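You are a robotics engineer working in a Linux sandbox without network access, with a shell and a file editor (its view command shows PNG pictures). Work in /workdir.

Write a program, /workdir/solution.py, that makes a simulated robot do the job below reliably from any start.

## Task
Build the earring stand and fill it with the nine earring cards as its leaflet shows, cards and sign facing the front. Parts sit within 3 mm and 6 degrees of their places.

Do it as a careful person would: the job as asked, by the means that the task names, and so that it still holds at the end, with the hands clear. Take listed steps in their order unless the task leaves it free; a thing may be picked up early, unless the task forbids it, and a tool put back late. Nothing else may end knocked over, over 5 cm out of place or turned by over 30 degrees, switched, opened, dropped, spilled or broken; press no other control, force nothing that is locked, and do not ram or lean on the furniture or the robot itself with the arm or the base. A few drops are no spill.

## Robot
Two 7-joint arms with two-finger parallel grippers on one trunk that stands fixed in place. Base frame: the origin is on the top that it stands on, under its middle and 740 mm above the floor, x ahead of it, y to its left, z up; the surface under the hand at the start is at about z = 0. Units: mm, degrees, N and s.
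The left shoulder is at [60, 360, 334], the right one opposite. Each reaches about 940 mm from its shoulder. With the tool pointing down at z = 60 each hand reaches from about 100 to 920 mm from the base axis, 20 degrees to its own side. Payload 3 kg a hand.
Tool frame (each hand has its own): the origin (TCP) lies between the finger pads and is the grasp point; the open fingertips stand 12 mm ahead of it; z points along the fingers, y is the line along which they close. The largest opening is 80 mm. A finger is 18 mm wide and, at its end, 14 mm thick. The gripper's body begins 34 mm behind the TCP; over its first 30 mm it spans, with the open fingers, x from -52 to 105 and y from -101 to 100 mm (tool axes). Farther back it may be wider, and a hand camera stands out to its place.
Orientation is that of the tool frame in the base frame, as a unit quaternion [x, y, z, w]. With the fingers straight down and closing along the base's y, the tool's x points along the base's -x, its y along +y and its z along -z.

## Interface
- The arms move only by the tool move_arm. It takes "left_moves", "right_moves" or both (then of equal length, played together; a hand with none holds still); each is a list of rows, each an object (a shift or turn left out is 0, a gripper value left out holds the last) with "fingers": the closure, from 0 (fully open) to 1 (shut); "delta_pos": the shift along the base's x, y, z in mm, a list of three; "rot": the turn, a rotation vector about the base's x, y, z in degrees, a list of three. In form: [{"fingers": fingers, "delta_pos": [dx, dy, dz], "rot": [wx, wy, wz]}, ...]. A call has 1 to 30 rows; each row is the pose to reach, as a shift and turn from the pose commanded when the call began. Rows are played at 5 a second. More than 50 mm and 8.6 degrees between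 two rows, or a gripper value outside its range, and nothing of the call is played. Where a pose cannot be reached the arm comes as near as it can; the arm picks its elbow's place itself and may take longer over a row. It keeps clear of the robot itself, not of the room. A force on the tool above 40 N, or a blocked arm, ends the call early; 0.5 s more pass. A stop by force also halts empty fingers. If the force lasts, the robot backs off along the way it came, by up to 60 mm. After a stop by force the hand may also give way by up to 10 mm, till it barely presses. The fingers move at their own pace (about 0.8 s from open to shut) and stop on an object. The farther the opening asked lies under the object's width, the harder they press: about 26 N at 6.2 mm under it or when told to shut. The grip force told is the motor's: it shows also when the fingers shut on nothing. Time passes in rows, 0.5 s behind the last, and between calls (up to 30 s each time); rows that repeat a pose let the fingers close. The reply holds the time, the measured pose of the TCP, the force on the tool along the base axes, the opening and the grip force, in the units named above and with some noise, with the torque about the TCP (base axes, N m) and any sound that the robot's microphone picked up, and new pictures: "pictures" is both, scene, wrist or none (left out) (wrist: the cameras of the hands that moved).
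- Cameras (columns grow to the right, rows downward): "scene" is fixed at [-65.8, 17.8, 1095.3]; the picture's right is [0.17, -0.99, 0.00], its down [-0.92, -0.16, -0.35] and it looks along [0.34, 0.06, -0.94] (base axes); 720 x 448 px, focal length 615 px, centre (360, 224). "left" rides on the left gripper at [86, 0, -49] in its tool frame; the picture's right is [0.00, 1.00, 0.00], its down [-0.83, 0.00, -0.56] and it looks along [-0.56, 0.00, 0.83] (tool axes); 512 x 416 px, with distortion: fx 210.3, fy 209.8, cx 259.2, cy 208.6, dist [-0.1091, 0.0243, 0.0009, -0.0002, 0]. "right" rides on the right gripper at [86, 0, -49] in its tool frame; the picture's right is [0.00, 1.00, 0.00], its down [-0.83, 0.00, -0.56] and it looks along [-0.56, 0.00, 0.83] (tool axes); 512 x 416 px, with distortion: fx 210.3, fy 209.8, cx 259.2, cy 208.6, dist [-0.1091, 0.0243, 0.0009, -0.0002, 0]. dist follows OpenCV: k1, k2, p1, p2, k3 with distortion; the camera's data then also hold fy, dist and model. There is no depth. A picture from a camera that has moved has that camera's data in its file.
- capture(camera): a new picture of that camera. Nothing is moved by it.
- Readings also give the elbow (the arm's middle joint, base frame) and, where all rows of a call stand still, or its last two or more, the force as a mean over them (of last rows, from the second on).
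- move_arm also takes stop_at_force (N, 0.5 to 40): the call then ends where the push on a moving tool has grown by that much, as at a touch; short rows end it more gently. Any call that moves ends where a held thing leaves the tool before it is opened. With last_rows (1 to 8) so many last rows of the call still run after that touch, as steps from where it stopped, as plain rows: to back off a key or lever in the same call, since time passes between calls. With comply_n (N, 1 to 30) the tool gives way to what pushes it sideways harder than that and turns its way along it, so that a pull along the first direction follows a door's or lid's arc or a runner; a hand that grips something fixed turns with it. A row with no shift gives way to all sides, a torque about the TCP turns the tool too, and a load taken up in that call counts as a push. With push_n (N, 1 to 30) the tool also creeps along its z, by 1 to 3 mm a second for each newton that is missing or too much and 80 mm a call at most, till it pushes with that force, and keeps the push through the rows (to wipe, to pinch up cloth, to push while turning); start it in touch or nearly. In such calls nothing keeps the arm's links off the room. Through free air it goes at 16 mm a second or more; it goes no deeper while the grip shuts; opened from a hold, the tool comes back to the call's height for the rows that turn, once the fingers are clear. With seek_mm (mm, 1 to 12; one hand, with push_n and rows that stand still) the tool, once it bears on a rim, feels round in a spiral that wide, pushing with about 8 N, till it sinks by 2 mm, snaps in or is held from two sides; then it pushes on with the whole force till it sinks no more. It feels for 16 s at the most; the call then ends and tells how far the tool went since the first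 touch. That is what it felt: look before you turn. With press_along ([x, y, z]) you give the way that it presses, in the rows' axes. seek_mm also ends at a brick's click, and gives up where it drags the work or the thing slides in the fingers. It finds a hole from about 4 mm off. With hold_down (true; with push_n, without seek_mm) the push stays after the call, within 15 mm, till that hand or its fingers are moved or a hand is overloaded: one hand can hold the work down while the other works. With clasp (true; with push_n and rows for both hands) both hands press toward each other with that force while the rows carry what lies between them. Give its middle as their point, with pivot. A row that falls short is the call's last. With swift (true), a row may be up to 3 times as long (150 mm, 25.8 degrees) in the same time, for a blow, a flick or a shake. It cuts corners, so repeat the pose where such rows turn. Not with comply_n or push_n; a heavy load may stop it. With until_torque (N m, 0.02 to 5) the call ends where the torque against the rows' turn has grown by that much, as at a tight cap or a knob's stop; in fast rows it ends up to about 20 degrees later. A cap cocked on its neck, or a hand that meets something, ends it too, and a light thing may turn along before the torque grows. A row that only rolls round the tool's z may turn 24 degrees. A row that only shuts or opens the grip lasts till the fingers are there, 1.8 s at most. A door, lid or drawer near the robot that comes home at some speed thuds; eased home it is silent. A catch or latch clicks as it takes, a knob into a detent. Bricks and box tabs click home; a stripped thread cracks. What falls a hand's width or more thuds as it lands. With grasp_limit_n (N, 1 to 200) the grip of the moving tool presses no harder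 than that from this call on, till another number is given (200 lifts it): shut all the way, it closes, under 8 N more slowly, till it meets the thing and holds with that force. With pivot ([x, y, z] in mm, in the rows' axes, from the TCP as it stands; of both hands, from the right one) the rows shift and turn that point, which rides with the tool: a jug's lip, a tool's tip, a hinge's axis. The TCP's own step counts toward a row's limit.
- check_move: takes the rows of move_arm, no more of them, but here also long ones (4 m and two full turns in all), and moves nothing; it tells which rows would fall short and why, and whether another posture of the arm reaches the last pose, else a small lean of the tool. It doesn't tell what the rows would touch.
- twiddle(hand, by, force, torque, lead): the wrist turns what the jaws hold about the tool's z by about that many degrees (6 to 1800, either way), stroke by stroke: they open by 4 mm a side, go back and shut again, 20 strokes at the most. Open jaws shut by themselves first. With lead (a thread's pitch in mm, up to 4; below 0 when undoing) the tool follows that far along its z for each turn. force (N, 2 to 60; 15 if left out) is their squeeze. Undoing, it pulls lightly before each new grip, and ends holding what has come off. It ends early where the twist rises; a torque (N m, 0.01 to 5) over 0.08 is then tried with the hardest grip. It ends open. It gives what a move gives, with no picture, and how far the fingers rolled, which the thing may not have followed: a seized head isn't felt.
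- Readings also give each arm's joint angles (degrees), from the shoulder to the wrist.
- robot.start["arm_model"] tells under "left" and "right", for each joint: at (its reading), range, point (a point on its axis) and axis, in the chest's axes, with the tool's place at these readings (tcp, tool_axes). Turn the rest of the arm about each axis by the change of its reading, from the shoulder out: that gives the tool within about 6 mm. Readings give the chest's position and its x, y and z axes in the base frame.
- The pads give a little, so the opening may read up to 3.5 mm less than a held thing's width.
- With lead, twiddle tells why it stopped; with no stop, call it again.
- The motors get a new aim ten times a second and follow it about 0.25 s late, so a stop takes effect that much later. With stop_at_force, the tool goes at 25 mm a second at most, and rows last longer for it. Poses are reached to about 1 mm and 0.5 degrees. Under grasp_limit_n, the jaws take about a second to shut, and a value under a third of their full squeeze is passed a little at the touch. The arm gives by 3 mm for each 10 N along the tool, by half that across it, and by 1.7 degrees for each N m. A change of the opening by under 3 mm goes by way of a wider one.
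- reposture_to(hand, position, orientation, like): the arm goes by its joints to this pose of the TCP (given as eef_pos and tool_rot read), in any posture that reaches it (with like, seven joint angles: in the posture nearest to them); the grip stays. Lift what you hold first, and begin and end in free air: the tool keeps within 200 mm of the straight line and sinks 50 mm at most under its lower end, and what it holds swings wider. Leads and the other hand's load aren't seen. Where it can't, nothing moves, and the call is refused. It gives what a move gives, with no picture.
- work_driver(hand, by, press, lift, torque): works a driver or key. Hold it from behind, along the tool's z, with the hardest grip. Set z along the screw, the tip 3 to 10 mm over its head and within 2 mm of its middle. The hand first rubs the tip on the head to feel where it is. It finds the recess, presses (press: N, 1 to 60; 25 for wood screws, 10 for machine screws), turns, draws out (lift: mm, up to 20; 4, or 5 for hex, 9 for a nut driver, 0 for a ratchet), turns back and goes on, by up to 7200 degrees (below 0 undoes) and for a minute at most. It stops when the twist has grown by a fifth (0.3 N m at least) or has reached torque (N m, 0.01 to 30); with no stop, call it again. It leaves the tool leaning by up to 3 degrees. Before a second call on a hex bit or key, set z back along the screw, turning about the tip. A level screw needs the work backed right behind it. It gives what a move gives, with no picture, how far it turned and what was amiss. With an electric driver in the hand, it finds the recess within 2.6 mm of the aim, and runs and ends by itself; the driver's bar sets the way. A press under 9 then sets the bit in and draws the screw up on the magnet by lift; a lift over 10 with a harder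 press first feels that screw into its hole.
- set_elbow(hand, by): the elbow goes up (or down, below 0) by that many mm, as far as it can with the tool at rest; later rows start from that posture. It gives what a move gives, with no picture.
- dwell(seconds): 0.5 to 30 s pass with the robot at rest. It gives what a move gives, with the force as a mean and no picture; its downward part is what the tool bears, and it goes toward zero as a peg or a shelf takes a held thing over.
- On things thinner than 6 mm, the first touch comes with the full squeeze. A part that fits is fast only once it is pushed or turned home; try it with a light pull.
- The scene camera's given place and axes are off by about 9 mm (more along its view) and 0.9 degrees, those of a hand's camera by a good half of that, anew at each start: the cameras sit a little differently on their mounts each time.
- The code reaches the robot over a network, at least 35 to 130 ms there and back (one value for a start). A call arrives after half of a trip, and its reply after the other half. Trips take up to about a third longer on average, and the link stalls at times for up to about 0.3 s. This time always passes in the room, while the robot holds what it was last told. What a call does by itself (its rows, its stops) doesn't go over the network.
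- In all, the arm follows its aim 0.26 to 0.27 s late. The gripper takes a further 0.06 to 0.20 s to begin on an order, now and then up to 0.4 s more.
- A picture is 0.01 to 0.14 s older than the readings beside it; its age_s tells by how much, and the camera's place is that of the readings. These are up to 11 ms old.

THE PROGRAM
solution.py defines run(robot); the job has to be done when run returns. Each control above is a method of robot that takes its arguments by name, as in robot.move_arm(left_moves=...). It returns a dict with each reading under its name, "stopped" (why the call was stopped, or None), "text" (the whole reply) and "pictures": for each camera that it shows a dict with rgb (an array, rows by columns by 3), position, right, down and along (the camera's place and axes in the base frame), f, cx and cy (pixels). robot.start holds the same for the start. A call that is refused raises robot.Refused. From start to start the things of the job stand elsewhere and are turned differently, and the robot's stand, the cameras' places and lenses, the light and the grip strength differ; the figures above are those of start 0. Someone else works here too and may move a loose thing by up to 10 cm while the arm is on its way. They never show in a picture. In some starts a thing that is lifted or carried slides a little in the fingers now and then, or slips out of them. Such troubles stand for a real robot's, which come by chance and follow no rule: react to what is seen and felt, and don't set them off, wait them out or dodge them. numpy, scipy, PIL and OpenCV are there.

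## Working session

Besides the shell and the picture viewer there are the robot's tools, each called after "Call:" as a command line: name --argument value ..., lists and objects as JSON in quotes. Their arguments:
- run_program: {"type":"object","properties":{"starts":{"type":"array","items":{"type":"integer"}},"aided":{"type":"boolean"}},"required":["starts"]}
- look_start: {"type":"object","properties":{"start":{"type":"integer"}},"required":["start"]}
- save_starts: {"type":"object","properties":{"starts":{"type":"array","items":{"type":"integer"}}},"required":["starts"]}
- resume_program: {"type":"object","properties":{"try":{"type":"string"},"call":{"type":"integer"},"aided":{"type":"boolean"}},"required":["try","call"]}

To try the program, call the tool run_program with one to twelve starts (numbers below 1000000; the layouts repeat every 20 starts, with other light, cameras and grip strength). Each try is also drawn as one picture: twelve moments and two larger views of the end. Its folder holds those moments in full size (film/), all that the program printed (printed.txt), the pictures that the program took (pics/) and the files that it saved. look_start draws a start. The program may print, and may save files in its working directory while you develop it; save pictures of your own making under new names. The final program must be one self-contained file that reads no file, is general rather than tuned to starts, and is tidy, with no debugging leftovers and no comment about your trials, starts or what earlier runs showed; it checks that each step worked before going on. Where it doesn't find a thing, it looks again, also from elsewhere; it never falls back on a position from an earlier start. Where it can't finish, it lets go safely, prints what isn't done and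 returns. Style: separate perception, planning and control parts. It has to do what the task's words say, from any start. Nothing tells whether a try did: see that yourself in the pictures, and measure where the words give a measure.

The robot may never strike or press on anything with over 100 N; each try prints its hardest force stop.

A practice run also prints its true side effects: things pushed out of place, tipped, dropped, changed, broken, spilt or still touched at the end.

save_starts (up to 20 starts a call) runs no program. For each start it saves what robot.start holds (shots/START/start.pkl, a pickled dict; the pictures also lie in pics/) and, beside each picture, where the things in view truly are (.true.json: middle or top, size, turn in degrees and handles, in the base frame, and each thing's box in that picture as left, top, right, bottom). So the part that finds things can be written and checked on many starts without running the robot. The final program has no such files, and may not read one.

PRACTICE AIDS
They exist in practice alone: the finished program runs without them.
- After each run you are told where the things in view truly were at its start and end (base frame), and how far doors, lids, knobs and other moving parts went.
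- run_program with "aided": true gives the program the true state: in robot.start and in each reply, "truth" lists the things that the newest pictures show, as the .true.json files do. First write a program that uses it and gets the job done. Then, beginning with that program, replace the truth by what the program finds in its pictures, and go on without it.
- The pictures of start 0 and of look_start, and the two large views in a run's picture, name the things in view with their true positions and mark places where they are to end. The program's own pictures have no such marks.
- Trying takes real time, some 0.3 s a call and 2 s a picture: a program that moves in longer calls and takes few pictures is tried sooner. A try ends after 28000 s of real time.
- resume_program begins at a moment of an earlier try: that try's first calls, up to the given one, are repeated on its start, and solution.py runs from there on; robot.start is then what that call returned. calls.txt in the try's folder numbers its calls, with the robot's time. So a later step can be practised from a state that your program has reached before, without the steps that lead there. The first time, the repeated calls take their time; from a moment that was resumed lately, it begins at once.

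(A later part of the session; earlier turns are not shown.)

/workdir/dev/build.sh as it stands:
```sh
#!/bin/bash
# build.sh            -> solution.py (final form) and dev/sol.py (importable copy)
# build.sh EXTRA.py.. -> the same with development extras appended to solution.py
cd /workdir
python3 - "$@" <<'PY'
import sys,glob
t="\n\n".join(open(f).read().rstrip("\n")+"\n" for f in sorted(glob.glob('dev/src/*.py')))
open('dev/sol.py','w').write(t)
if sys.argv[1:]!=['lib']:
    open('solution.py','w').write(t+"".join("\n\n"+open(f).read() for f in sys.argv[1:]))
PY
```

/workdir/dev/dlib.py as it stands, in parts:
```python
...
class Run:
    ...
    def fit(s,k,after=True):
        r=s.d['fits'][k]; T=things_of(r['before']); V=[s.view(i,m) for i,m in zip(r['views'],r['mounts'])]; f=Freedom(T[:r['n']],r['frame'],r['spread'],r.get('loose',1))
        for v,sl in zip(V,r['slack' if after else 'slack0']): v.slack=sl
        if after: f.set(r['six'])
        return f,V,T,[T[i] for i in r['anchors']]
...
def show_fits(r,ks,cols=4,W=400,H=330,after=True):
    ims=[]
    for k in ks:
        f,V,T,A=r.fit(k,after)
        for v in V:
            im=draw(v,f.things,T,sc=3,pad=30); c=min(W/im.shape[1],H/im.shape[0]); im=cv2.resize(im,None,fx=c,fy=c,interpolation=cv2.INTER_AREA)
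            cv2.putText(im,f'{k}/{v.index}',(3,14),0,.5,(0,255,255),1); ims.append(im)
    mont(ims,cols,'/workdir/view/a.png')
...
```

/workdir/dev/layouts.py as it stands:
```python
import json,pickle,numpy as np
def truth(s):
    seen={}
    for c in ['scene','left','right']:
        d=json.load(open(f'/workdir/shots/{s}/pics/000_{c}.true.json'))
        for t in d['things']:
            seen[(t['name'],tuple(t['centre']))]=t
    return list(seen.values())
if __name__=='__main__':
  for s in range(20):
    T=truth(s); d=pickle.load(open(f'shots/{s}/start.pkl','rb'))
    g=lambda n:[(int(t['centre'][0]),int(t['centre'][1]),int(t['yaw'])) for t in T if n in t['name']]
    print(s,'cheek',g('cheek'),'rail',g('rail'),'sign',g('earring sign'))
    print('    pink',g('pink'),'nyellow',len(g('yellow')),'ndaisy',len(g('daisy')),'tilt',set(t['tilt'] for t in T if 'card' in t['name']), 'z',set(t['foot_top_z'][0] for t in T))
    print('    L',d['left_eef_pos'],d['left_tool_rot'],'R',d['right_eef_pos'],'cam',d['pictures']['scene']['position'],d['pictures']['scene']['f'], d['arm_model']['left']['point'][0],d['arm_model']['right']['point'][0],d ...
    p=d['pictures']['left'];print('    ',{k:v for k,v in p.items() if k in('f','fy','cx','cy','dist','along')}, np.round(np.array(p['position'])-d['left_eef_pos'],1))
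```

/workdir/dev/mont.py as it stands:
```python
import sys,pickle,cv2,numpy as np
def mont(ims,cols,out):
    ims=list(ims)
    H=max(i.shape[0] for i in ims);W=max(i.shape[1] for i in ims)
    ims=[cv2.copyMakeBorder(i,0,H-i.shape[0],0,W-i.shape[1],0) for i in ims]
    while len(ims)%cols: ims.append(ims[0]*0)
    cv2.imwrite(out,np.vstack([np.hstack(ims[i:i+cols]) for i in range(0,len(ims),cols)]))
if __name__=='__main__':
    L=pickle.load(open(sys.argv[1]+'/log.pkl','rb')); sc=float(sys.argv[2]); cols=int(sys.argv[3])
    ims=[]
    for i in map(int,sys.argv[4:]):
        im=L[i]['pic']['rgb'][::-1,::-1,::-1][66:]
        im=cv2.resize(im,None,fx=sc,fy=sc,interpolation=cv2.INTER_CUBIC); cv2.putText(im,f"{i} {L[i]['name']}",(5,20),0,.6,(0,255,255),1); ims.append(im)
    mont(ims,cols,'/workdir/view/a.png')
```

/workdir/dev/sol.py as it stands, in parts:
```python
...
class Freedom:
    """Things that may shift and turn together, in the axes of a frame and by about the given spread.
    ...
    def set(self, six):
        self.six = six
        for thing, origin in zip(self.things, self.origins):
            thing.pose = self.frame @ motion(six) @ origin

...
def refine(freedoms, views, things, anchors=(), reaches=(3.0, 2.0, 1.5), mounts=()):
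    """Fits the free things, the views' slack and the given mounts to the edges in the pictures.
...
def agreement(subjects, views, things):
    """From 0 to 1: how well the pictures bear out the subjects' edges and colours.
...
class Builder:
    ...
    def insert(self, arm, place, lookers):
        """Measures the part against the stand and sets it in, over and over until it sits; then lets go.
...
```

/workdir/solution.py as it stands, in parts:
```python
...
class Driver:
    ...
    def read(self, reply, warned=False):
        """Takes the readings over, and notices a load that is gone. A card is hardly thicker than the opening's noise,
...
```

```bash
cd /workdir && sed -n 283,370p runs/048_start182/dbg.txt | grep -v "base\|rail" | cut -c1-170; dev/py - <<'E'
import sys; sys.path.insert(0,'dev')
from dlib import *
r=Run('48_182')
for k in (110,113,116,117,120,123,126,129):
    f,V,T,A=r.fit(k,True)
    base=f.six.copy(); out=[]
    for dz in np.arange(-2,9.1,1):
        f.set(base+np.array([0,0,dz,0,0,0])); out.append(agreement(f.things,V,T))
    f.set(base)
    rep=[]
    for i in range(4):
        g=Freedom(f.things,f.frame,f.spread); refine([g],V,T,A); rep.append(g.six[2])
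    print(k,base,np.array(out),np.array(rep))
show_fits(r,[116,117,120,129])
E
```

```text
 FETCH hoop card [198.93 634.4 5. ] left grasp [0. 0. 67.] [0. -0.36 -0.93] w1.5 r0 cost 0.4 [-69. 4. 3. 160. 22. 35. -163.] call 685 t 1150 snap 40
 fit107 card block [79] [-1.26 0.04 -0. 0. 0. -0.16] agree 0.84 doubt 0.70
 glide 703 l togo [0.42 0.12 0.4 ] off [-0.42 -0.12 -0.4 ] [-0.16 -0.12 0.02] F [-0.8, 0.2, 0.4] w 21.5
 glide 704 l togo [0.37 -0.18 -0.2 ] off [-0.37 0.18 0.2 ] [-0.16 -0.12 0.02] F [0.5, 0.6, -0.2] w 21.5
 grip 1.4 F [-0.2, 0.4, -0.4] [-0.01, -0.01, 0.0]
 DELIVER left 3 cost 6.7 [-59. -33. 39. 167. 43. 62. -145.] call 706 t 1187 snap 41
 glide 709 l togo [0.73 -0.06 -0.53] off [-0.73 0.06 0.53] [0.06 -0.06 0.11] F [-0.5, 0.9, 0.2] w 1.1
 NOVIEW right snap 42
 fit110 hoop card [80, 81] [0.15 -0.1 0.14 -0.18 0. -0.17] agree 0.74 doubt 1.16
 flips hoop card [80, 81] [0. 0. 0. 0.] 
 glide 717 l togo [0.25 0.32 0.24] off [-0.25 -0.32 -0.24] [-0.18 0.01 -0.07] F [-0.1, -0.7, -0.6] w 1.1
 glide 718 l TOUCH togo [-1.18 0.51 -4.32] off [-0.09 -0.52 0.03] [-0. -0. -0.] F [0.7, 0.8, -0.3] w 1.1
 meanF l [-0.28 -0.13 3.14]
 FEEL [-0. -0. 0.]
 LOWER False h 13.4
 fit113 hoop card [82, 83] [0.15 -0.05 -0. -0.03 0.03 -0.18] agree 0.77 doubt 1.16
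 flips hoop card [82, 83] [0. 0. 0. 0.] 
 glide 727 l togo [0.37 0.37 0.78] off [-0.37 -0.37 -0.78] [-0.15 0.05 0.31] F [0.1, -1.1, -0.8] w 1.1
 glide 728 l TOUCH togo [-0.06 0.97 0.02] off [0.06 -0.97 -0.02] [-0. 0. 0.] F [-0.3, 0.5, 1.2] w 1.1
 glide 729 l togo [-0.26 1.57 0.22] off [0.26 -1.57 -0.22] [0.18 0.13 0.13] F [-0.3, 0.0, 0.6] w 1.1
 glide 730 l TOUCH togo [0.1 3.55 -1.33] off [-0.12 0.01 0.04] [0. -0. 0.] F [0.5, 1.2, 0.0] w 1.1
 glide 731 l TOUCH togo [-1.27 4.25 -8.91] off [-0.02 0.1 0.05] [0. 0. -0.] F [-0.5, 0.1, 0.9] w 1.1
 meanF l [0.01 0.19 2.83]
 FEEL [0. 0. 0.]
 LOWER False h 7.4
 fit116 hoop card [84, 85] [0.04 -0.04 0.17 -0.28 -0.02 -0.22] agree 0.81 doubt 1.11
 flips hoop card [84, 85] [0. 0. 0. 0.] 
NOTE examine left call 739 t 1237 snap 43
 fit117 hoop card [86, 87] [1.08 -0.01 5.48 -0.19 0.62 0.12] agree 0.85 doubt 0.77
 flips hoop card [86, 87] [0. 0. -0.41 -0.38] 
 DELIVER left 3 cost 5.1 [-64. -35. 42. 166. 44. 66. -147.] call 758 t 1270 snap 44
 glide 779 l togo [-0.07 0.48 0.05] off [0.07 -0.48 -0.05] [0.16 0.11 0.35] F [-0.4, 0.3, -0.1] w 0.7
 NOVIEW right snap 45
 fit120 hoop card [88, 89] [-0.06 -0.09 0.27 -0.02 -0.06 -0.05] agree 0.79 doubt 1.15
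 flips hoop card [88, 89] [0. 0. 0. 0.] 
 glide 787 l togo [-0.11 0.09 -0.03] off [0.11 -0.09 0.03] [-0.16 -0.22 0.08] F [-1.1, -0.1, -0.5] w 0.7
 glide 788 l togo [-0.22 0.18 0.31] off [0.22 -0.18 -0.31] [-0.11 -0.17 0.23] F [-0.1, -0.8, 0.5] w 0.7
 glide 789 l togo [0.09 -0.22 -0.09] off [-0.09 0.22 0.09] [0.15 0.06 0.12] F [-0.1, 1.0, 1.2] w 0.7
 glide 790 l togo [-0.26 0.59 -0.14] off [0.26 -0.59 0.14] [0.07 0.17 -0.05] F [-0.3, 0.4, 0.7] w 0.7
 glide 791 l TOUCH togo [-2.08 0.59 -5.62] off [1. 0.02 -0.18] [-0. -0. -0.] F [-0.1, 0.4, 0.0] w 0.7
 meanF l [-0.3 0.02 3.05]
 FEEL [-0. 0. 0.]
 LOWER False h 5.0
 fit123 hoop card [90, 91] [-0.07 -0.05 0.24 0.15 -0.07 -0.15] agree 0.73 doubt 1.11
 flips hoop card [90, 91] [0. 0. 0. 0.] 
 glide 800 l togo [-0.05 -0.12 0.08] off [0.05 0.12 -0.08] [0. -0.27 0.21] F [0.0, 0.5, 0.1] w 0.7
 glide 801 l togo [-0.27 0.38 -0.68] off [0.27 -0.38 0.68] [-0.01 -0.15 0.27] F [0.3, 0.2, 0.3] w 0.7
 glide 802 l togo [0.24 0.08 0.12] off [-0.24 -0.08 -0.12] [-0.01 0.01 0.25] F [1.1, 0.3, 0.1] w 0.7
 glide 803 l togo [-0.31 -0.39 0.06] off [0.31 0.39 -0.06] [-0.02 -0.29 0.07] F [-0.1, -0.9, 0.0] w 0.7
 glide 804 l TOUCH togo [-1.63 0.71 -5.43] off [0.59 -0.13 -0.12] [-0. 0. 0.] F [-0.8, -0.3, 0.6] w 0.7
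 meanF l [-0.16 0.11 2.94]
 FEEL [-0. 0. 0.]
 LOWER False h 3.9
 fit126 hoop card [92, 93] [0.02 0.06 0.35 -0.06 -0.05 0.05] agree 0.75 doubt 1.14
 flips hoop card [92, 93] [0. 0. 0. 0.] 
 glide 813 l togo [-0.19 -0.48 0.22] off [0.19 0.48 -0.22] [-0.05 -0.17 0.29] F [1.1, -0.6, -0.3] w 0.7
 glide 814 l togo [-0.12 0.21 0.36] off [0.12 -0.21 -0.36] [-0.15 0.04 0.34] F [0.4, -1.0, 0.7] w 0.7
 glide 815 l togo [-0.51 0.11 0.36] off [0.51 -0.11 -0.36] [-0.15 -0.12 0.36] F [0.1, -0.4, 0.3] w 0.7
 glide 816 l togo [-0.06 0.18 0.79] off [0.06 -0.18 -0.79] [0.02 0.05 0.02] F [-0.2, 0.7, -0.3] w 0.7
 glide 817 l TOUCH togo [-0.69 0.08 -5.1 ] off [-0.25 0.45 0.09] [-0. -0. 0.] F [0.2, 0.2, 0.8] w 0.7
 meanF l [0.16 -0.33 3.01]
 FEEL [0. -0. 0.]
 LOWER False h 3.6
 fit129 hoop card [94, 95] [0.02 -0. 0.29 0.08 -0.05 -0.09] agree 0.74 doubt 1.14
 flips hoop card [94, 95] [0. 0. 0. 0.] 
 glide 826 l togo [-0.23 0.09 -0.19] off [0.23 -0.09 0.19] [0.07 -0.12 -0.06] F [0.0, -0.6, 0.4] w 0.7
 glide 827 l togo [-0.17 0.78 -0.05] off [0.17 -0.78 0.05] [0.21 -0.17 -0.06] F [-0.6, 0.8, -0.6] w 0.7
 glide 828 l togo [-0.26 0.08 0.35] off [0.26 -0.08 -0.35] [0.21 -0.17 -0.06] F [0.7, 0.0, -1.3] w 0.7
 glide 829 l togo [-0.52 0.08 -0.33] off [0.52 -0.08 0.33] [0.05 -0.27 -0.02] F [0.7, -0.1, -0.6] w 0.7
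 glide 830 l TOUCH togo [-1.35 0.98 -4.72] off [0.44 -0.47 -0.13] [0. -0. 0.] F [-1.1, 1.4, 1.5] w 0.7
 glide 831 l TOUCH togo [-0.54 0.27 -2.37] off [0.54 -0.27 0. ] [0. -0. 0.] F [0.4, 0.4, 0.5] w 0.7
 LOWER True h 3.1
 fit130 hoop card [96, 97] [-0.15 -0.4 0.08 0.47 0.47 -0.4 ] agree 0.92 doubt 1.07
 flips hoop card [96, 97] [0. 0. 0. 0.] 
110 [ 0.15 -0.1   0.14 -0.18  0.   -0.17] [0.71 0.73 0.74 0.73 0.73 0.74 0.76 0.77 0.72 0.72 0.75 0.76] [0.12 0.12 0.13 0.13]
113 [ 0.15 -0.05 -0.   -0.03  0.03 -0.18] [0.77 0.72 0.77 0.75 0.74 0.75 0.76 0.74 0.72 0.74 0.75 0.74] [0.02 0.03 0.05 0.04]
116 [ 0.04 -0.04  0.17 -0.28 -0.02 -0.22] [0.78 0.8  0.81 0.81 0.81 0.81 0.81 0.79 0.78 0.8  0.81 0.81] [0.18 0.19 0.13 0.12]
117 [ 1.08 -0.01  5.48 -0.19  0.62  0.12] [0.62 0.77 0.85 0.82 0.66 0.49 0.38 0.4  0.42 0.39 0.38 0.38] [0.5  0.19 0.08 0.04]
120 [-0.06 -0.09  0.27 -0.02 -0.06 -0.05] [0.8  0.77 0.79 0.8  0.78 0.79 0.77 0.79 0.77 0.73 0.71 0.69] [0.23 0.28 0.27 0.26]
123 [-0.07 -0.05  0.24  0.15 -0.07 -0.15] [0.74 0.74 0.73 0.74 0.77 0.77 0.75 0.74 0.74 0.73 0.7  0.68] [0.33 0.32 0.31 0.31]
126 [ 0.02  0.06  0.35 -0.06 -0.05  0.05] [0.76 0.76 0.75 0.78 0.79 0.77 0.77 0.76 0.76 0.74 0.71 0.69] [0.34 0.32 0.3  0.28]
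129 [ 0.02 -0.    0.29  0.08 -0.05 -0.09] [0.76 0.75 0.74 0.77 0.76 0.75 0.77 0.76 0.75 0.7  0.68 0.67] [0.29 0.27 0.26 0.25]
```

View /workdir/view/a.png

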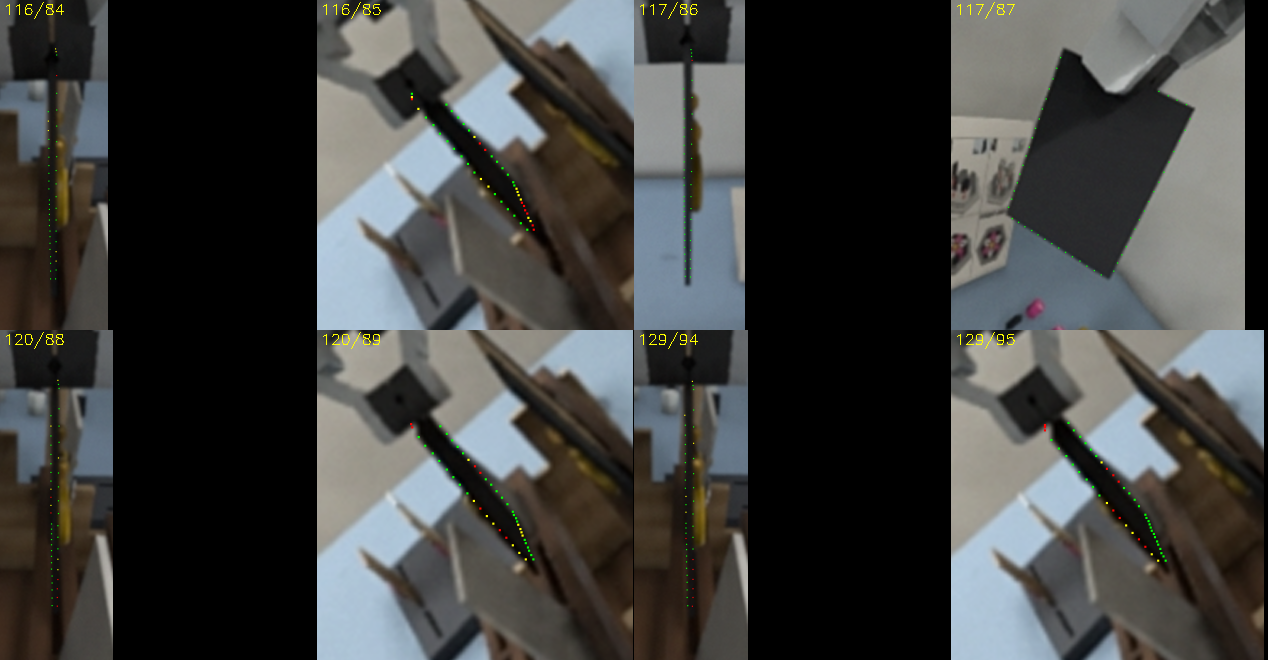

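```bash
cd /workdir && cp -r dev/src dev/src_049 && dev/build.sh dev/x_debug.py dev/x_job.py && python3 -c "import ast;ast.parse(open('solution.py').read())" && df -h /workdir | tail -1
```

```text
/dev/vda        252G  7.5G   74G  10% /
```

Call:
run_program --starts '[183,184,185,186,187,188,189,190,191,192,194,200]'

```text
start 183: the program ran to its end; ended at 1440 s after 839 calls; force stops 0; side effects: none; picture: runs/049_start183/film.png
truly, at the start (base frame, mm): stepped cheek middle [325.0, -94.0, 66.0], turned -86.0 degrees; sign post middle [425.0, -88.0, 112.0], turned -86.0 degrees; stepped cheek middle [328.0, -138.0, 66.0], turned -86.0 degrees; sign post middle [428.0, -132.0, 112.0], turned -86.0 degrees; slotted rail middle [242.0, -202.0, 10.0], turned 4.0 degrees; slotted rail middle [316.0, -250.0, 10.0], turned 0.0 degrees; slotted rail middle [312.0, -334.0, 10.0], turned -17.0 degrees; earring sign middle [448.0, 297.0, 18.0], turned -102.0 degrees; pink drop earring card middle [251.0, 337.0, 38.0], turned -102.0 degrees; daisy earring card middle [263.0, 395.0, 38.0], turned -102.0 degrees; pink drop earring card middle [295.0, 328.0, 38.0], turned -102.0 degrees; daisy earring card middle [307.0, 385.0, 38.0], turned -102.0 degrees; yellow hoop earring card middle [239.0, 279.0, 38.0], turned -102.0 degrees; daisy earring card middle [351.0, 376.0, 38.0], turned -102.0 degrees; yellow hoop earring card middle [283.0, 270.0, 38.0], turned -102.0 degrees; pink drop earring card middle [339.0, 319.0, 38.0], turned -102.0 degrees
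truly, at the end (base frame, mm): stepped cheek middle [322.0, 177.0, 66.0], turned -90.0 degrees; sign post middle [400.0, 20.0, 112.0], turned -90.0 degrees; stepped cheek middle [322.0, -17.0, 66.0], turned -90.0 degrees; sign post middle [400.0, 140.0, 112.0], turned -60.0 degrees; slotted rail middle [274.0, 80.0, 55.0], turned 90.0 degrees; slotted rail middle [321.0, 80.0, 89.0], turned 90.0 degrees; slotted rail middle [369.0, 80.0, 123.0], turned 90.0 degrees; earring sign middle [400.0, 81.0, 216.0], turned -90.0 degrees; pink drop earring card middle [270.0, 138.0, 87.0], turned -90.0 degrees; daisy earring card middle [317.0, 138.0, 121.0], turned -90.0 degrees; pink drop earring card middle [270.0, 21.0, 87.0], turned -90.0 degrees; daisy earring card middle [317.0, 21.0, 121.0], turned -90.0 degrees; yellow hoop earring card middle [364.0, 22.0, 155.0], turned -90.0 degrees; daisy earring card middle [270.0, 80.0, 87.0], turned -90.0 degrees; yellow hoop earring card middle [364.0, 139.0, 155.0], turned -90.0 degrees; pink drop earring card middle [364.0, 81.0, 155.0], turned -90.0 degrees
The stand is built and filled.

start 184: the program ran to its end; ended at 1907 s after 1088 calls; force stops 0; side effects: none; picture: runs/049_start184/film.png
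truly, at the start (base frame, mm): stepped cheek middle [361.0, -244.0, 66.0], turned -96.0 degrees; sign post middle [460.0, -254.0, 112.0], turned -96.0 degrees; stepped cheek middle [356.0, -288.0, 66.0], turned -96.0 degrees; sign post middle [456.0, -298.0, 112.0], turned -96.0 degrees; slotted rail middle [363.0, -353.0, 10.0], turned 4.0 degrees; slotted rail middle [355.0, -396.0, 10.0], turned 0.0 degrees; slotted rail middle [269.0, -477.0, 10.0], turned 9.0 degrees; earring sign middle [418.0, 157.0, 18.0], turned -83.0 degrees; pink drop earring card middle [181.0, 209.0, 38.0], turned -113.0 degrees; daisy earring card middle [204.0, 264.0, 38.0], turned -113.0 degrees; pink drop earring card middle [222.0, 192.0, 38.0], turned -113.0 degrees; daisy earring card middle [245.0, 246.0, 38.0], turned -113.0 degrees; yellow hoop earring card middle [158.0, 155.0, 38.0], turned -113.0 degrees; daisy earring card middle [287.0, 228.0, 38.0], turned -113.0 degrees; yellow hoop earring card middle [199.0, 138.0, 38.0], turned -113.0 degrees; pink drop earring card middle [264.0, 174.0, 38.0], turned -113.0 degrees
truly, at the end (base frame, mm): stepped cheek middle [322.0, -167.0, 66.0], turned -90.0 degrees; sign post middle [400.0, -10.0, 112.0], turned -30.0 degrees; stepped cheek middle [322.0, 27.0, 66.0], turned -90.0 degrees; sign post middle [400.0, -130.0, 112.0], turned -90.0 degrees; slotted rail middle [321.0, -70.0, 89.0], turned 90.0 degrees; slotted rail middle [274.0, -70.0, 55.0], turned 90.0 degrees; slotted rail middle [369.0, -70.0, 123.0], turned 90.0 degrees; earring sign middle [401.0, -70.0, 216.0], turned -90.0 degrees; pink drop earring card middle [364.0, -70.0, 155.0], turned -90.0 degrees; daisy earring card middle [317.0, -128.0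, 121.0], turned -90.0 degrees; pink drop earring card middle [270.0, -11.0, 87.0], turned -90.0 degrees; daisy earring card middle [317.0, -11.0, 121.0], turned -90.0 degrees; yellow hoop earring card middle [364.0, -10.0, 155.0], turned -90.0 degrees; daisy earring card middle [270.0, -70.0, 87.0], turned -90.0 degrees; yellow hoop earring card middle [317.0, -69.0, 121.0], turned -90.0 degrees; pink drop earring card middle [270.0, -129.0, 87.0], turned -90.0 degrees
sign: the sign slipped out of the fingers
The stand is built and filled.

start 185: the program ran to its end; ended at 1669 s after 1006 calls; force stops 0; side effects: none; picture: runs/049_start185/film.png
truly, at the start (base frame, mm): stepped cheek middle [322.0, -245.0, 66.0], turned -92.0 degrees; sign post middle [422.0, -247.0, 112.0], turned -92.0 degrees; stepped cheek middle [321.0, -289.0, 66.0], turned -92.0 degrees; sign post middle [421.0, -291.0, 112.0], turned -92.0 degrees; slotted rail middle [382.0, -356.0, 10.0], turned -2.0 degrees; slotted rail middle [351.0, -403.0, 10.0], turned 1.0 degrees; slotted rail middle [393.0, -481.0, 10.0], turned 17.0 degrees; earring sign middle [407.0, 199.0, 18.0], turned -103.0 degrees; pink drop earring card middle [192.0, 205.0, 38.0], turned -87.0 degrees; daisy earring card middle [190.0, 264.0, 38.0], turned -87.0 degrees; pink drop earring card middle [237.0, 207.0, 38.0], turned -87.0 degrees; daisy earring card middle [235.0, 266.0, 38.0], turned -87.0 degrees; yellow hoop earring card middle [195.0, 146.0, 38.0], turned -87.0 degrees; daisy earring card middle [279.0, 268.0, 38.0], turned -87.0 degrees; yellow hoop earring card middle [240.0, 148.0, 38.0], turned -87.0 degrees; pink drop earring card middle [282.0, 209.0, 38.0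], turned -87.0 degrees
truly, at the end (base frame, mm): stepped cheek middle [322.0, -167.0, 66.0], turned -90.0 degrees; sign post middle [400.0, -130.0, 112.0], turned -90.0 degrees; stepped cheek middle [322.0, 27.0, 66.0], turned -90.0 degrees; sign post middle [400.0, -10.0, 112.0], turned -90.0 degrees; slotted rail middle [368.0, -70.0, 123.0], turned 90.0 degrees; slotted rail middle [322.0, -70.0, 89.0], turned 90.0 degrees; slotted rail middle [274.0, -70.0, 55.0], turned 90.0 degrees; earring sign middle [401.0, -71.0, 216.0], turned -90.0 degrees; pink drop earring card middle [364.0, -69.0, 155.0], turned -90.0 degrees; daisy earring card middle [317.0, -129.0, 121.0], turned -90.0 degrees; pink drop earring card middle [270.0, -10.0, 87.0], turned -90.0 degrees; daisy earring card middle [317.0, -12.0, 121.0], turned -90.0 degrees; yellow hoop earring card middle [317.0, -70.0, 121.0], turned -90.0 degrees; daisy earring card middle [270.0, -69.0, 87.0], turned -90.0 degrees; yellow hoop earring card middle [364.0, -128.0, 155.0], turned -90.0 degrees; pink drop earring card middle [270.0, -128.0, 87.0], turned -90.0 degrees
The stand is built and filled.

start 186: the program ran to its end; ended at 1619 s after 963 calls; force stops 0; side effects: none; picture: runs/049_start186/film.png
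truly, at the start (base frame, mm): stepped cheek middle [299.0, -186.0, 66.0], turned -59.0 degrees; sign post middle [385.0, -135.0, 112.0], turned -59.0 degrees; stepped cheek middle [322.0, -224.0, 66.0], turned -59.0 degrees; sign post middle [407.0, -172.0, 112.0], turned -59.0 degrees; slotted rail middle [338.0, -410.0, 10.0], turned 179.0 degrees; slotted rail middle [494.0, -202.0, 10.0], turned 103.0 degrees; slotted rail middle [267.0, -341.0, 10.0], turned -9.0 degrees; earring sign middle [456.0, 217.0, 18.0], turned -91.0 degrees; pink drop earring card middle [298.0, 301.0, 38.0], turned -86.0 degrees; daisy earring card middle [294.0, 360.0, 38.0], turned -86.0 degrees; pink drop earring card middle [343.0, 304.0, 38.0], turned -86.0 degrees; daisy earring card middle [339.0, 363.0, 38.0], turned -86.0 degrees; yellow hoop earring card middle [302.0, 242.0, 38.0], turned -86.0 degrees; daisy earring card middle [384.0, 366.0, 38.0], turned -86.0 degrees; yellow hoop earring card middle [347.0, 245.0, 38.0], turned -86.0 degrees; pink drop earring card middle [388.0, 307.0, 38.0], turned -86.0 degrees
truly, at the end (base frame, mm): stepped cheek middle [322.0, -67.0, 66.0], turned -90.0 degrees; sign post middle [400.0, -30.0, 112.0], turned -60.0 degrees; stepped cheek middle [321.0, 127.0, 66.0], turned -90.0 degrees; sign post middle [400.0, 90.0, 112.0], turned -60.0 degrees; slotted rail middle [368.0, 30.0, 123.0], turned -90.0 degrees; slotted rail middle [321.0, 30.0, 89.0], turned 90.0 degrees; slotted rail middle [274.0, 31.0, 55.0], turned 90.0 degrees; earring sign middle [400.0, 29.0, 216.0], turned -90.0 degrees; pink drop earring card middle [270.0, 89.0, 87.0], turned -90.0 degrees; daisy earring card middle [317.0, 88.0, 121.0], turned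 -90.0 degrees; pink drop earring card middle [270.0, -28.0, 87.0], turned -90.0 degrees; daisy earring card middle [317.0, -29.0, 121.0], turned -90.0 degrees; yellow hoop earring card middle [317.0, 30.0, 121.0], turned -90.0 degrees; daisy earring card middle [270.0, 31.0, 87.0], turned -90.0 degrees; yellow hoop earring card middle [364.0, -29.0, 155.0], turned -90.0 degrees; pink drop earring card middle [364.0, 30.0, 155.0], turned -90.0 degrees
The stand is built and filled.

start 187: the program ran to its end; ended at 1523 s after 892 calls; force stops 0; side effects: none; picture: runs/049_start187/film.png
truly, at the start (base frame, mm): stepped cheek middle [366.0, -134.0, 66.0], turned -88.0 degrees; sign post middle [466.0, -131.0, 112.0], turned -88.0 degrees; stepped cheek middle [368.0, -178.0, 66.0], turned -88.0 degrees; sign post middle [468.0, -175.0, 112.0], turned -88.0 degrees; slotted rail middle [359.0, -248.0, 10.0], turned 3.0 degrees; slotted rail middle [411.0, -308.0, 10.0], turned -170.0 degrees; slotted rail middle [309.0, -391.0, 10.0], turned -169.0 degrees; earring sign middle [460.0, 275.0, 18.0], turned -90.0 degrees; pink drop earring card middle [301.0, 330.0, 38.0], turned -104.0 degrees; daisy earring card middle [315.0, 388.0, 38.0], turned -104.0 degrees; pink drop earring card middle [344.0, 319.0, 38.0], turned -104.0 degrees; daisy earring card middle [359.0, 377.0, 38.0], turned -104.0 degrees; yellow hoop earring card middle [286.0, 273.0, 38.0], turned -104.0 degrees; daisy earring card middle [402.0, 366.0, 38.0], turned -104.0 degrees; yellow hoop earring card middle [330.0, 262.0, 38.0], turned -104.0 degrees; pink drop earring card middle [388.0, 308.0, 38.0], turned -104.0 degrees
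truly, at the end (base frame, mm): stepped cheek middle [322.0, 127.0, 66.0], turned -90.0 degrees; sign post middle [400.0, 90.0, 112.0], turned -90.0 degrees; stepped cheek middle [322.0, -67.0, 66.0], turned -90.0 degrees; sign post middle [400.0, -30.0, 112.0], turned -90.0 degrees; slotted rail middle [321.0, 30.0, 89.0], turned 90.0 degrees; slotted rail middle [274.0, 31.0, 55.0], turned -90.0 degrees; slotted rail middle [369.0, 30.0, 123.0], turned -90.0 degrees; earring sign middle [401.0, 30.0, 216.0], turned -90.0 degrees; pink drop earring card middle [270.0, 90.0, 87.0], turned -90.0 degrees; daisy earring card middle [317.0, -28.0, 121.0], turned -90.0 degrees; pink drop earring card middle [270.0, -28.0, 87.0], turned -90.0 degrees; daisy earring card middle [270.0, 31.0, 87.0], turned -90.0 degrees; yellow hoop earring card middle [364.0, -29.0, 155.0], turned -90.0 degrees; daisy earring card middle [317.0, 89.0, 121.0], turned -90.0 degrees; yellow hoop earring card middle [364.0, 89.0, 155.0], turned -90.0 degrees; pink drop earring card middle [364.0, 30.0, 155.0], turned -90.0 degrees
The stand is built and filled.

start 188: the program ran to its end; ended at 1670 s after 983 calls; force stops 0; side effects: none; picture: runs/049_start188/film.png
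truly, at the start (base frame, mm): stepped cheek middle [281.0, -202.0, 66.0], turned -91.0 degrees; sign post middle [381.0, -203.0, 112.0], turned -91.0 degrees; stepped cheek middle [281.0, -246.0, 66.0], turned -91.0 degrees; sign post middle [381.0, -247.0, 112.0], turned -91.0 degrees; slotted rail middle [350.0, -298.0, 10.0], turned -3.0 degrees; slotted rail middle [236.0, -352.0, 10.0], turned 3.0 degrees; slotted rail middle [392.0, -427.0, 10.0], turned -18.0 degrees; earring sign middle [442.0, 261.0, 18.0], turned -87.0 degrees; pink drop earring card middle [275.0, 216.0, 38.0], turned -81.0 degrees; daisy earring card middle [266.0, 274.0, 38.0], turned -81.0 degrees; pink drop earring card middle [320.0, 223.0, 38.0], turned -81.0 degrees; daisy earring card middle [310.0, 281.0, 38.0], turned -81.0 degrees; yellow hoop earring card middle [285.0, 157.0, 38.0], turned -81.0 degrees; daisy earring card middle [355.0, 288.0, 38.0], turned -81.0 degrees; yellow hoop earring card middle [329.0, 165.0, 38.0], turned -81.0 degrees; pink drop earring card middle [364.0, 230.0, 38.0], turned -81.0 degrees
truly, at the end (base frame, mm): stepped cheek middle [322.0, -117.0, 66.0], turned -90.0 degrees; sign post middle [400.0, 40.0, 112.0], turned -90.0 degrees; stepped cheek middle [322.0, 77.0, 66.0], turned -90.0 degrees; sign post middle [400.0, -80.0, 112.0], turned -90.0 degrees; slotted rail middle [368.0, -20.0, 123.0], turned 90.0 degrees; slotted rail middle [274.0, -20.0, 55.0], turned -90.0 degrees; slotted rail middle [322.0, -20.0, 89.0], turned 90.0 degrees; earring sign middle [400.0, -20.0, 216.0], turned -90.0 degrees; pink drop earring card middle [270.0, -79.0, 87.0], turned -90.0 degrees; daisy earring card middle [317.0, 39.0, 121.0],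 turned -90.0 degrees; pink drop earring card middle [270.0, 38.0, 87.0], turned -90.0 degrees; daisy earring card middle [270.0, -21.0, 87.0], turned -90.0 degrees; yellow hoop earring card middle [364.0, -79.0, 155.0], turned -90.0 degrees; daisy earring card middle [317.0, -79.0, 121.0], turned -90.0 degrees; yellow hoop earring card middle [317.0, -21.0, 121.0], turned -90.0 degrees; pink drop earring card middle [364.0, -20.0, 155.0], turned -90.0 degrees
bottom rail: the rail can't be made out in the fingers
The stand is built and filled.

start 189: the program ran to its end; ended at 1562 s after 933 calls; force stops 0; side effects: none; picture: runs/049_start189/film.png
truly, at the start (base frame, mm): stepped cheek middle [301.0, -247.0, 66.0], turned -91.0 degrees; sign post middle [401.0, -248.0, 112.0], turned -91.0 degrees; stepped cheek middle [300.0, -291.0, 66.0], turned -91.0 degrees; sign post middle [400.0, -292.0, 112.0], turned -91.0 degrees; slotted rail middle [295.0, -345.0, 10.0], turned -6.0 degrees; slotted rail middle [355.0, -396.0, 10.0], turned 0.0 degrees; slotted rail middle [326.0, -478.0, 10.0], turned -23.0 degrees; earring sign middle [433.0, 207.0, 18.0], turned 115.0 degrees; pink drop earring card middle [196.0, 205.0, 38.0], turned -97.0 degrees; daisy earring card middle [203.0, 263.0, 38.0], turned -97.0 degrees; pink drop earring card middle [240.0, 199.0, 38.0], turned -97.0 degrees; daisy earring card middle [247.0, 258.0, 38.0], turned -97.0 degrees; yellow hoop earring card middle [189.0, 146.0, 38.0], turned -97.0 degrees; daisy earring card middle [292.0, 253.0, 38.0], turned -97.0 degrees; yellow hoop earring card middle [234.0, 141.0, 38.0], turned -97.0 degrees; pink drop earring card middle [285.0, 194.0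, 38.0], turned -97.0 degrees
truly, at the end (base frame, mm): stepped cheek middle [322.0, -167.0, 66.0], turned -90.0 degrees; sign post middle [400.0, -10.0, 112.0], turned -90.0 degrees; stepped cheek middle [322.0, 27.0, 66.0], turned -90.0 degrees; sign post middle [400.0, -130.0, 112.0], turned -90.0 degrees; slotted rail middle [370.0, -70.0, 123.0], turned 90.0 degrees; slotted rail middle [323.0, -70.0, 89.0], turned 90.0 degrees; slotted rail middle [275.0, -69.0, 55.0], turned 90.0 degrees; earring sign middle [400.0, -70.0, 216.0], turned -90.0 degrees; pink drop earring card middle [365.0, -70.0, 155.0], turned -90.0 degrees; daisy earring card middle [318.0, -129.0, 121.0], turned -90.0 degrees; pink drop earring card middle [271.0, -128.0, 87.0], turned -90.0 degrees; daisy earring card middle [318.0, -12.0, 121.0], turned -90.0 degrees; yellow hoop earring card middle [318.0, -70.0, 121.0], turned -90.0 degrees; daisy earring card middle [270.0, -69.0, 87.0], turned -90.0 degrees; yellow hoop earring card middle [365.0, -128.0, 155.0], turned -90.0 degrees; pink drop earring card middle [270.0, -11.0, 87.0], turned -90.0 degrees
The stand is built and filled.

start 190: the program ran to its end; ended at 1540 s after 897 calls; force stops 0; side effects: none; picture: runs/049_start190/film.png
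truly, at the start (base frame, mm): stepped cheek middle [422.0, -197.0, 66.0], turned -92.0 degrees; sign post middle [522.0, -201.0, 112.0], turned -92.0 degrees; stepped cheek middle [420.0, -241.0, 66.0], turned -92.0 degrees; sign post middle [520.0, -245.0, 112.0], turned -92.0 degrees; slotted rail middle [414.0, -305.0, 10.0], turned -2.0 degrees; slotted rail middle [356.0, -351.0, 10.0], turned 3.0 degrees; slotted rail middle [319.0, -436.0, 10.0], turned -6.0 degrees; earring sign middle [474.0, 196.0, 18.0], turned -98.0 degrees; pink drop earring card middle [285.0, 240.0, 38.0], turned -75.0 degrees; daisy earring card middle [269.0, 297.0, 38.0], turned -75.0 degrees; pink drop earring card middle [329.0, 252.0, 38.0], turned -75.0 degrees; daisy earring card middle [313.0, 309.0, 38.0], turned -75.0 degrees; yellow hoop earring card middle [301.0, 183.0, 38.0], turned -75.0 degrees; daisy earring card middle [356.0, 321.0, 38.0], turned -75.0 degrees; yellow hoop earring card middle [344.0, 195.0, 38.0], turned -75.0 degrees; pink drop earring card middle [372.0, 264.0, 38.0], turned -75.0 degrees
truly, at the end (base frame, mm): stepped cheek middle [322.0, 77.0, 66.0], turned -90.0 degrees; sign post middle [400.0, -80.0, 112.0], turned -90.0 degrees; stepped cheek middle [322.0, -117.0, 66.0], turned -90.0 degrees; sign post middle [400.0, 40.0, 112.0], turned -60.0 degrees; slotted rail middle [274.0, -20.0, 55.0], turned 90.0 degrees; slotted rail middle [321.0, -19.0, 89.0], turned 90.0 degrees; slotted rail middle [368.0, -20.0, 123.0], turned 90.0 degrees; earring sign middle [399.0, -20.0, 216.0], turned -90.0 degrees; pink drop earring card middle [270.0, 39.0, 87.0], turned -90.0 degrees; daisy earring card middle [317.0, 40.0, 121.0], turned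 -90.0 degrees; pink drop earring card middle [270.0, -80.0, 87.0], turned -90.0 degrees; daisy earring card middle [270.0, -20.0, 87.0], turned -90.0 degrees; yellow hoop earring card middle [317.0, -20.0, 121.0], turned -90.0 degrees; daisy earring card middle [317.0, -78.0, 121.0], turned -90.0 degrees; yellow hoop earring card middle [364.0, 38.0, 155.0], turned -90.0 degrees; pink drop earring card middle [364.0, -20.0, 155.0], turned -90.0 degrees
The stand is built and filled.

start 191: the program ran to its end; ended at 1630 s after 912 calls; force stops 0; side effects: none; picture: runs/049_start191/film.png
truly, at the start (base frame, mm): stepped cheek middle [188.0, -125.0, 66.0], turned -81.0 degrees; sign post middle [287.0, -109.0, 112.0], turned -81.0 degrees; stepped cheek middle [195.0, -168.0, 66.0], turned -81.0 degrees; sign post middle [294.0, -153.0, 112.0], turned -81.0 degrees; slotted rail middle [540.0, 16.0, 10.0], turned 65.0 degrees; slotted rail middle [494.0, -152.0, 10.0], turned 175.0 degrees; slotted rail middle [443.0, -222.0, 10.0], turned 1.0 degrees; earring sign middle [410.0, 325.0, 18.0], turned -90.0 degrees; pink drop earring card middle [248.0, 371.0, 38.0], turned -105.0 degrees; daisy earring card middle [264.0, 428.0, 38.0], turned -105.0 degrees; pink drop earring card middle [291.0, 360.0, 38.0], turned -105.0 degrees; daisy earring card middle [307.0, 416.0, 38.0], turned -105.0 degrees; yellow hoop earring card middle [232.0, 315.0, 38.0], turned -105.0 degrees; daisy earring card middle [350.0, 405.0, 38.0], turned -105.0 degrees; yellow hoop earring card middle [276.0, 303.0, 38.0], turned -105.0 degrees; pink drop earring card middle [335.0, 348.0, 38.0], turned -105.0 degrees
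truly, at the end (base frame, mm): stepped cheek middle [272.0, -17.0, 66.0], turned -90.0 degrees; sign post middle [349.0, 20.0, 112.0], turned -60.0 degrees; stepped cheek middle [271.0, 177.0, 66.0], turned -90.0 degrees; sign post middle [350.0, 140.0, 112.0], turned -38.0 degrees; slotted rail middle [224.0, 81.0, 55.0], turned 90.0 degrees; slotted rail middle [272.0, 80.0, 89.0], turned 90.0 degrees; slotted rail middle [318.0, 80.0, 123.0], turned -90.0 degrees; earring sign middle [348.0, 80.0, 216.0], turned -90.0 degrees; pink drop earring card middle [314.0, 80.0, 155.0], turned -90.0 degrees; daisy earring card middle [267.0, 139.0, 121.0], turned -90.0 degrees; pink drop earring card middle [220.0, 140.0, 87.0], turned -90.0 degrees; daisy earring card middle [267.0, 21.0, 121.0], turned -90.0 degrees; yellow hoop earring card middle [267.0, 80.0, 121.0], turned -90.0 degrees; daisy earring card middle [220.0, 81.0, 87.0], turned -90.0 degrees; yellow hoop earring card middle [314.0, 21.0, 155.0], turned -90.0 degrees; pink drop earring card middle [220.0, 22.0, 87.0], turned -90.0 degrees
The stand is built and filled.

start 192: the program ran to its end; ended at 2317 s after 1393 calls; force stops 0; side effects: none; picture: runs/049_start192/film.png
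truly, at the start (base frame, mm): stepped cheek middle [218.0, 262.0, 66.0], turned -86.0 degrees; sign post middle [318.0, 268.0, 112.0], turned -86.0 degrees; stepped cheek middle [221.0, 218.0, 66.0], turned -86.0 degrees; sign post middle [320.0, 224.0, 112.0], turned -86.0 degrees; slotted rail middle [349.0, 148.0, 10.0], turned -9.0 degrees; slotted rail middle [304.0, -18.0, 10.0], turned -3.0 degrees; slotted rail middle [309.0, 67.0, 10.0], turned 7.0 degrees; earring sign middle [463.0, 634.0, 18.0], turned -92.0 degrees; pink drop earring card middle [205.0, 677.0, 38.0], turned -91.0 degrees; daisy earring card middle [206.0, 736.0, 38.0], turned -91.0 degrees; pink drop earring card middle [250.0, 677.0, 38.0], turned -91.0 degrees; daisy earring card middle [251.0, 736.0, 38.0], turned -91.0 degrees; yellow hoop earring card middle [205.0, 618.0, 38.0], turned -91.0 degrees; daisy earring card middle [296.0, 735.0, 38.0], turned -91.0 degrees; yellow hoop earring card middle [250.0, 618.0, 38.0], turned -91.0 degrees; pink drop earring card middle [295.0, 676.0, 38.0], turned -91.0 degrees
truly, at the end (base frame, mm): stepped cheek middle [322.0, 333.0, 66.0], turned -90.0 degrees; sign post middle [400.0, 490.0, 112.0], turned -59.0 degrees; stepped cheek middle [322.0, 527.0, 66.0], turned -90.0 degrees; sign post middle [400.0, 370.0, 112.0], turned -60.0 degrees; slotted rail middle [321.0, 430.0, 89.0], turned -90.0 degrees; slotted rail middle [368.0, 430.0, 123.0], turned 90.0 degrees; slotted rail middle [274.0, 430.0, 55.0], turned 90.0 degrees; earring sign middle [399.0, 430.0, 216.0], turned -90.0 degrees; pink drop earring card middle [270.0, 371.0, 87.0], turned -90.0 degrees; daisy earring card middle [317.0, 489.0, 121.0], turned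 -90.0 degrees; pink drop earring card middle [270.0, 488.0, 87.0], turned -90.0 degrees; daisy earring card middle [317.0, 371.0, 121.0], turned -90.0 degrees; yellow hoop earring card middle [317.0, 429.0, 121.0], turned -90.0 degrees; daisy earring card middle [270.0, 430.0, 87.0], turned -90.0 degrees; yellow hoop earring card middle [364.0, 371.0, 155.0], turned -90.0 degrees; pink drop earring card middle [364.0, 429.0, 155.0], turned -90.0 degrees
bottom rail: the rail slipped out of the fingers
The stand is built and filled.

start 194: the program ran to its end; ended at 2497 s after 1565 calls; force stops 0; side effects: none; picture: runs/049_start194/film.png
truly, at the start (base frame, mm): stepped cheek middle [203.0, 172.0, 66.0], turned -96.0 degrees; sign post middle [303.0, 162.0, 112.0], turned -96.0 degrees; stepped cheek middle [198.0, 128.0, 66.0], turned -96.0 degrees; sign post middle [298.0, 118.0, 112.0], turned -96.0 degrees; slotted rail middle [354.0, 70.0, 10.0], turned 0.0 degrees; slotted rail middle [336.0, -8.0, 10.0], turned -9.0 degrees; slotted rail middle [243.0, -116.0, 10.0], turned 1.0 degrees; earring sign middle [403.0, 629.0, 18.0], turned -96.0 degrees; pink drop earring card middle [230.0, 559.0, 38.0], turned -81.0 degrees; daisy earring card middle [221.0, 617.0, 38.0], turned -81.0 degrees; pink drop earring card middle [275.0, 565.0, 38.0], turned -81.0 degrees; daisy earring card middle [266.0, 624.0, 38.0], turned -81.0 degrees; yellow hoop earring card middle [239.0, 500.0, 38.0], turned -81.0 degrees; daisy earring card middle [310.0, 631.0, 38.0], turned -81.0 degrees; yellow hoop earring card middle [284.0, 507.0, 38.0], turned -81.0 degrees; pink drop earring card middle [319.0, 572.0, 38.0], turned -81.0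 degrees
truly, at the end (base frame, mm): stepped cheek middle [322.0, 233.0, 66.0], turned -90.0 degrees; sign post middle [399.0, 270.0, 112.0], turned -56.0 degrees; stepped cheek middle [322.0, 427.0, 66.0], turned -90.0 degrees; sign post middle [400.0, 390.0, 112.0], turned -60.0 degrees; slotted rail middle [321.0, 330.0, 89.0], turned 90.0 degrees; slotted rail middle [274.0, 330.0, 55.0], turned 90.0 degrees; slotted rail middle [368.0, 330.0, 123.0], turned -90.0 degrees; earring sign middle [400.0, 329.0, 216.0], turned -90.0 degrees; pink drop earring card middle [270.0, 388.0, 87.0], turned -90.0 degrees; daisy earring card middle [317.0, 388.0, 121.0], turned -90.0 degrees; pink drop earring card middle [364.0, 330.0, 155.0], turned -90.0 degrees; daisy earring card middle [270.0, 330.0, 87.0], turned -90.0 degrees; yellow hoop earring card middle [364.0, 389.0, 155.0], turned -90.0 degrees; daisy earring card middle [317.0, 270.0, 121.0], turned -90.0 degrees; yellow hoop earring card middle [317.0, 330.0, 121.0], turned -90.0 degrees; pink drop earring card middle [270.0, 271.0, 87.0], turned -90.0 degrees
sign: the sign does not go in
sign: the sign does not go in
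The stand is built and filled.

start 200: the program ran to its end; ended at 1603 s after 902 calls; force stops 0; side effects: none; picture: runs/049_start200/film.png
truly, at the start (base frame, mm): stepped cheek middle [282.0, -97.0, 66.0], turned -85.0 degrees; sign post middle [381.0, -88.0, 112.0], turned -85.0 degrees; stepped cheek middle [285.0, -141.0, 66.0], turned -85.0 degrees; sign post middle [385.0, -132.0, 112.0], turned -85.0 degrees; slotted rail middle [346.0, -209.0, 10.0], turned -1.0 degrees; slotted rail middle [391.0, -254.0, 10.0], turned 2.0 degrees; slotted rail middle [287.0, -339.0, 10.0], turned 11.0 degrees; earring sign middle [428.0, 362.0, 18.0], turned -107.0 degrees; pink drop earring card middle [235.0, 308.0, 38.0], turned -87.0 degrees; daisy earring card middle [231.0, 367.0, 38.0], turned -87.0 degrees; pink drop earring card middle [279.0, 311.0, 38.0], turned -87.0 degrees; daisy earring card middle [276.0, 370.0, 38.0], turned -87.0 degrees; yellow hoop earring card middle [238.0, 249.0, 38.0], turned -87.0 degrees; daisy earring card middle [321.0, 372.0, 38.0], turned -87.0 degrees; yellow hoop earring card middle [283.0, 252.0, 38.0], turned -87.0 degrees; pink drop earring card middle [324.0, 313.0, 38.0], turned -87.0 degrees
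truly, at the end (base frame, mm): stepped cheek middle [322.0, -17.0, 66.0], turned -90.0 degrees; sign post middle [400.0, 20.0, 112.0], turned -60.0 degrees; stepped cheek middle [322.0, 177.0, 66.0], turned -90.0 degrees; sign post middle [400.0, 140.0, 112.0], turned -60.0 degrees; slotted rail middle [368.0, 80.0, 123.0], turned 90.0 degrees; slotted rail middle [322.0, 80.0, 89.0], turned 90.0 degrees; slotted rail middle [275.0, 80.0, 55.0], turned -90.0 degrees; earring sign middle [401.0, 81.0, 216.0], turned -90.0 degrees; pink drop earring card middle [364.0, 80.0, 155.0], turned -90.0 degrees; daisy earring card middle [317.0, 139.0, 121.0], turned -90.0 degrees; pink drop earring card middle [270.0, 140.0, 87.0], turned -90.0 degrees; daisy earring card middle [317.0, 20.0, 121.0], turned -90.0 degrees; yellow hoop earring card middle [364.0, 139.0, 155.0], turned -90.0 degrees; daisy earring card middle [270.0, 81.0, 87.0], turned -90.0 degrees; yellow hoop earring card middle [364.0, 22.0, 155.0], turned -90.0 degrees; pink drop earring card middle [270.0, 22.0, 87.0], turned -90.0 degrees
The stand is built and filled.
```

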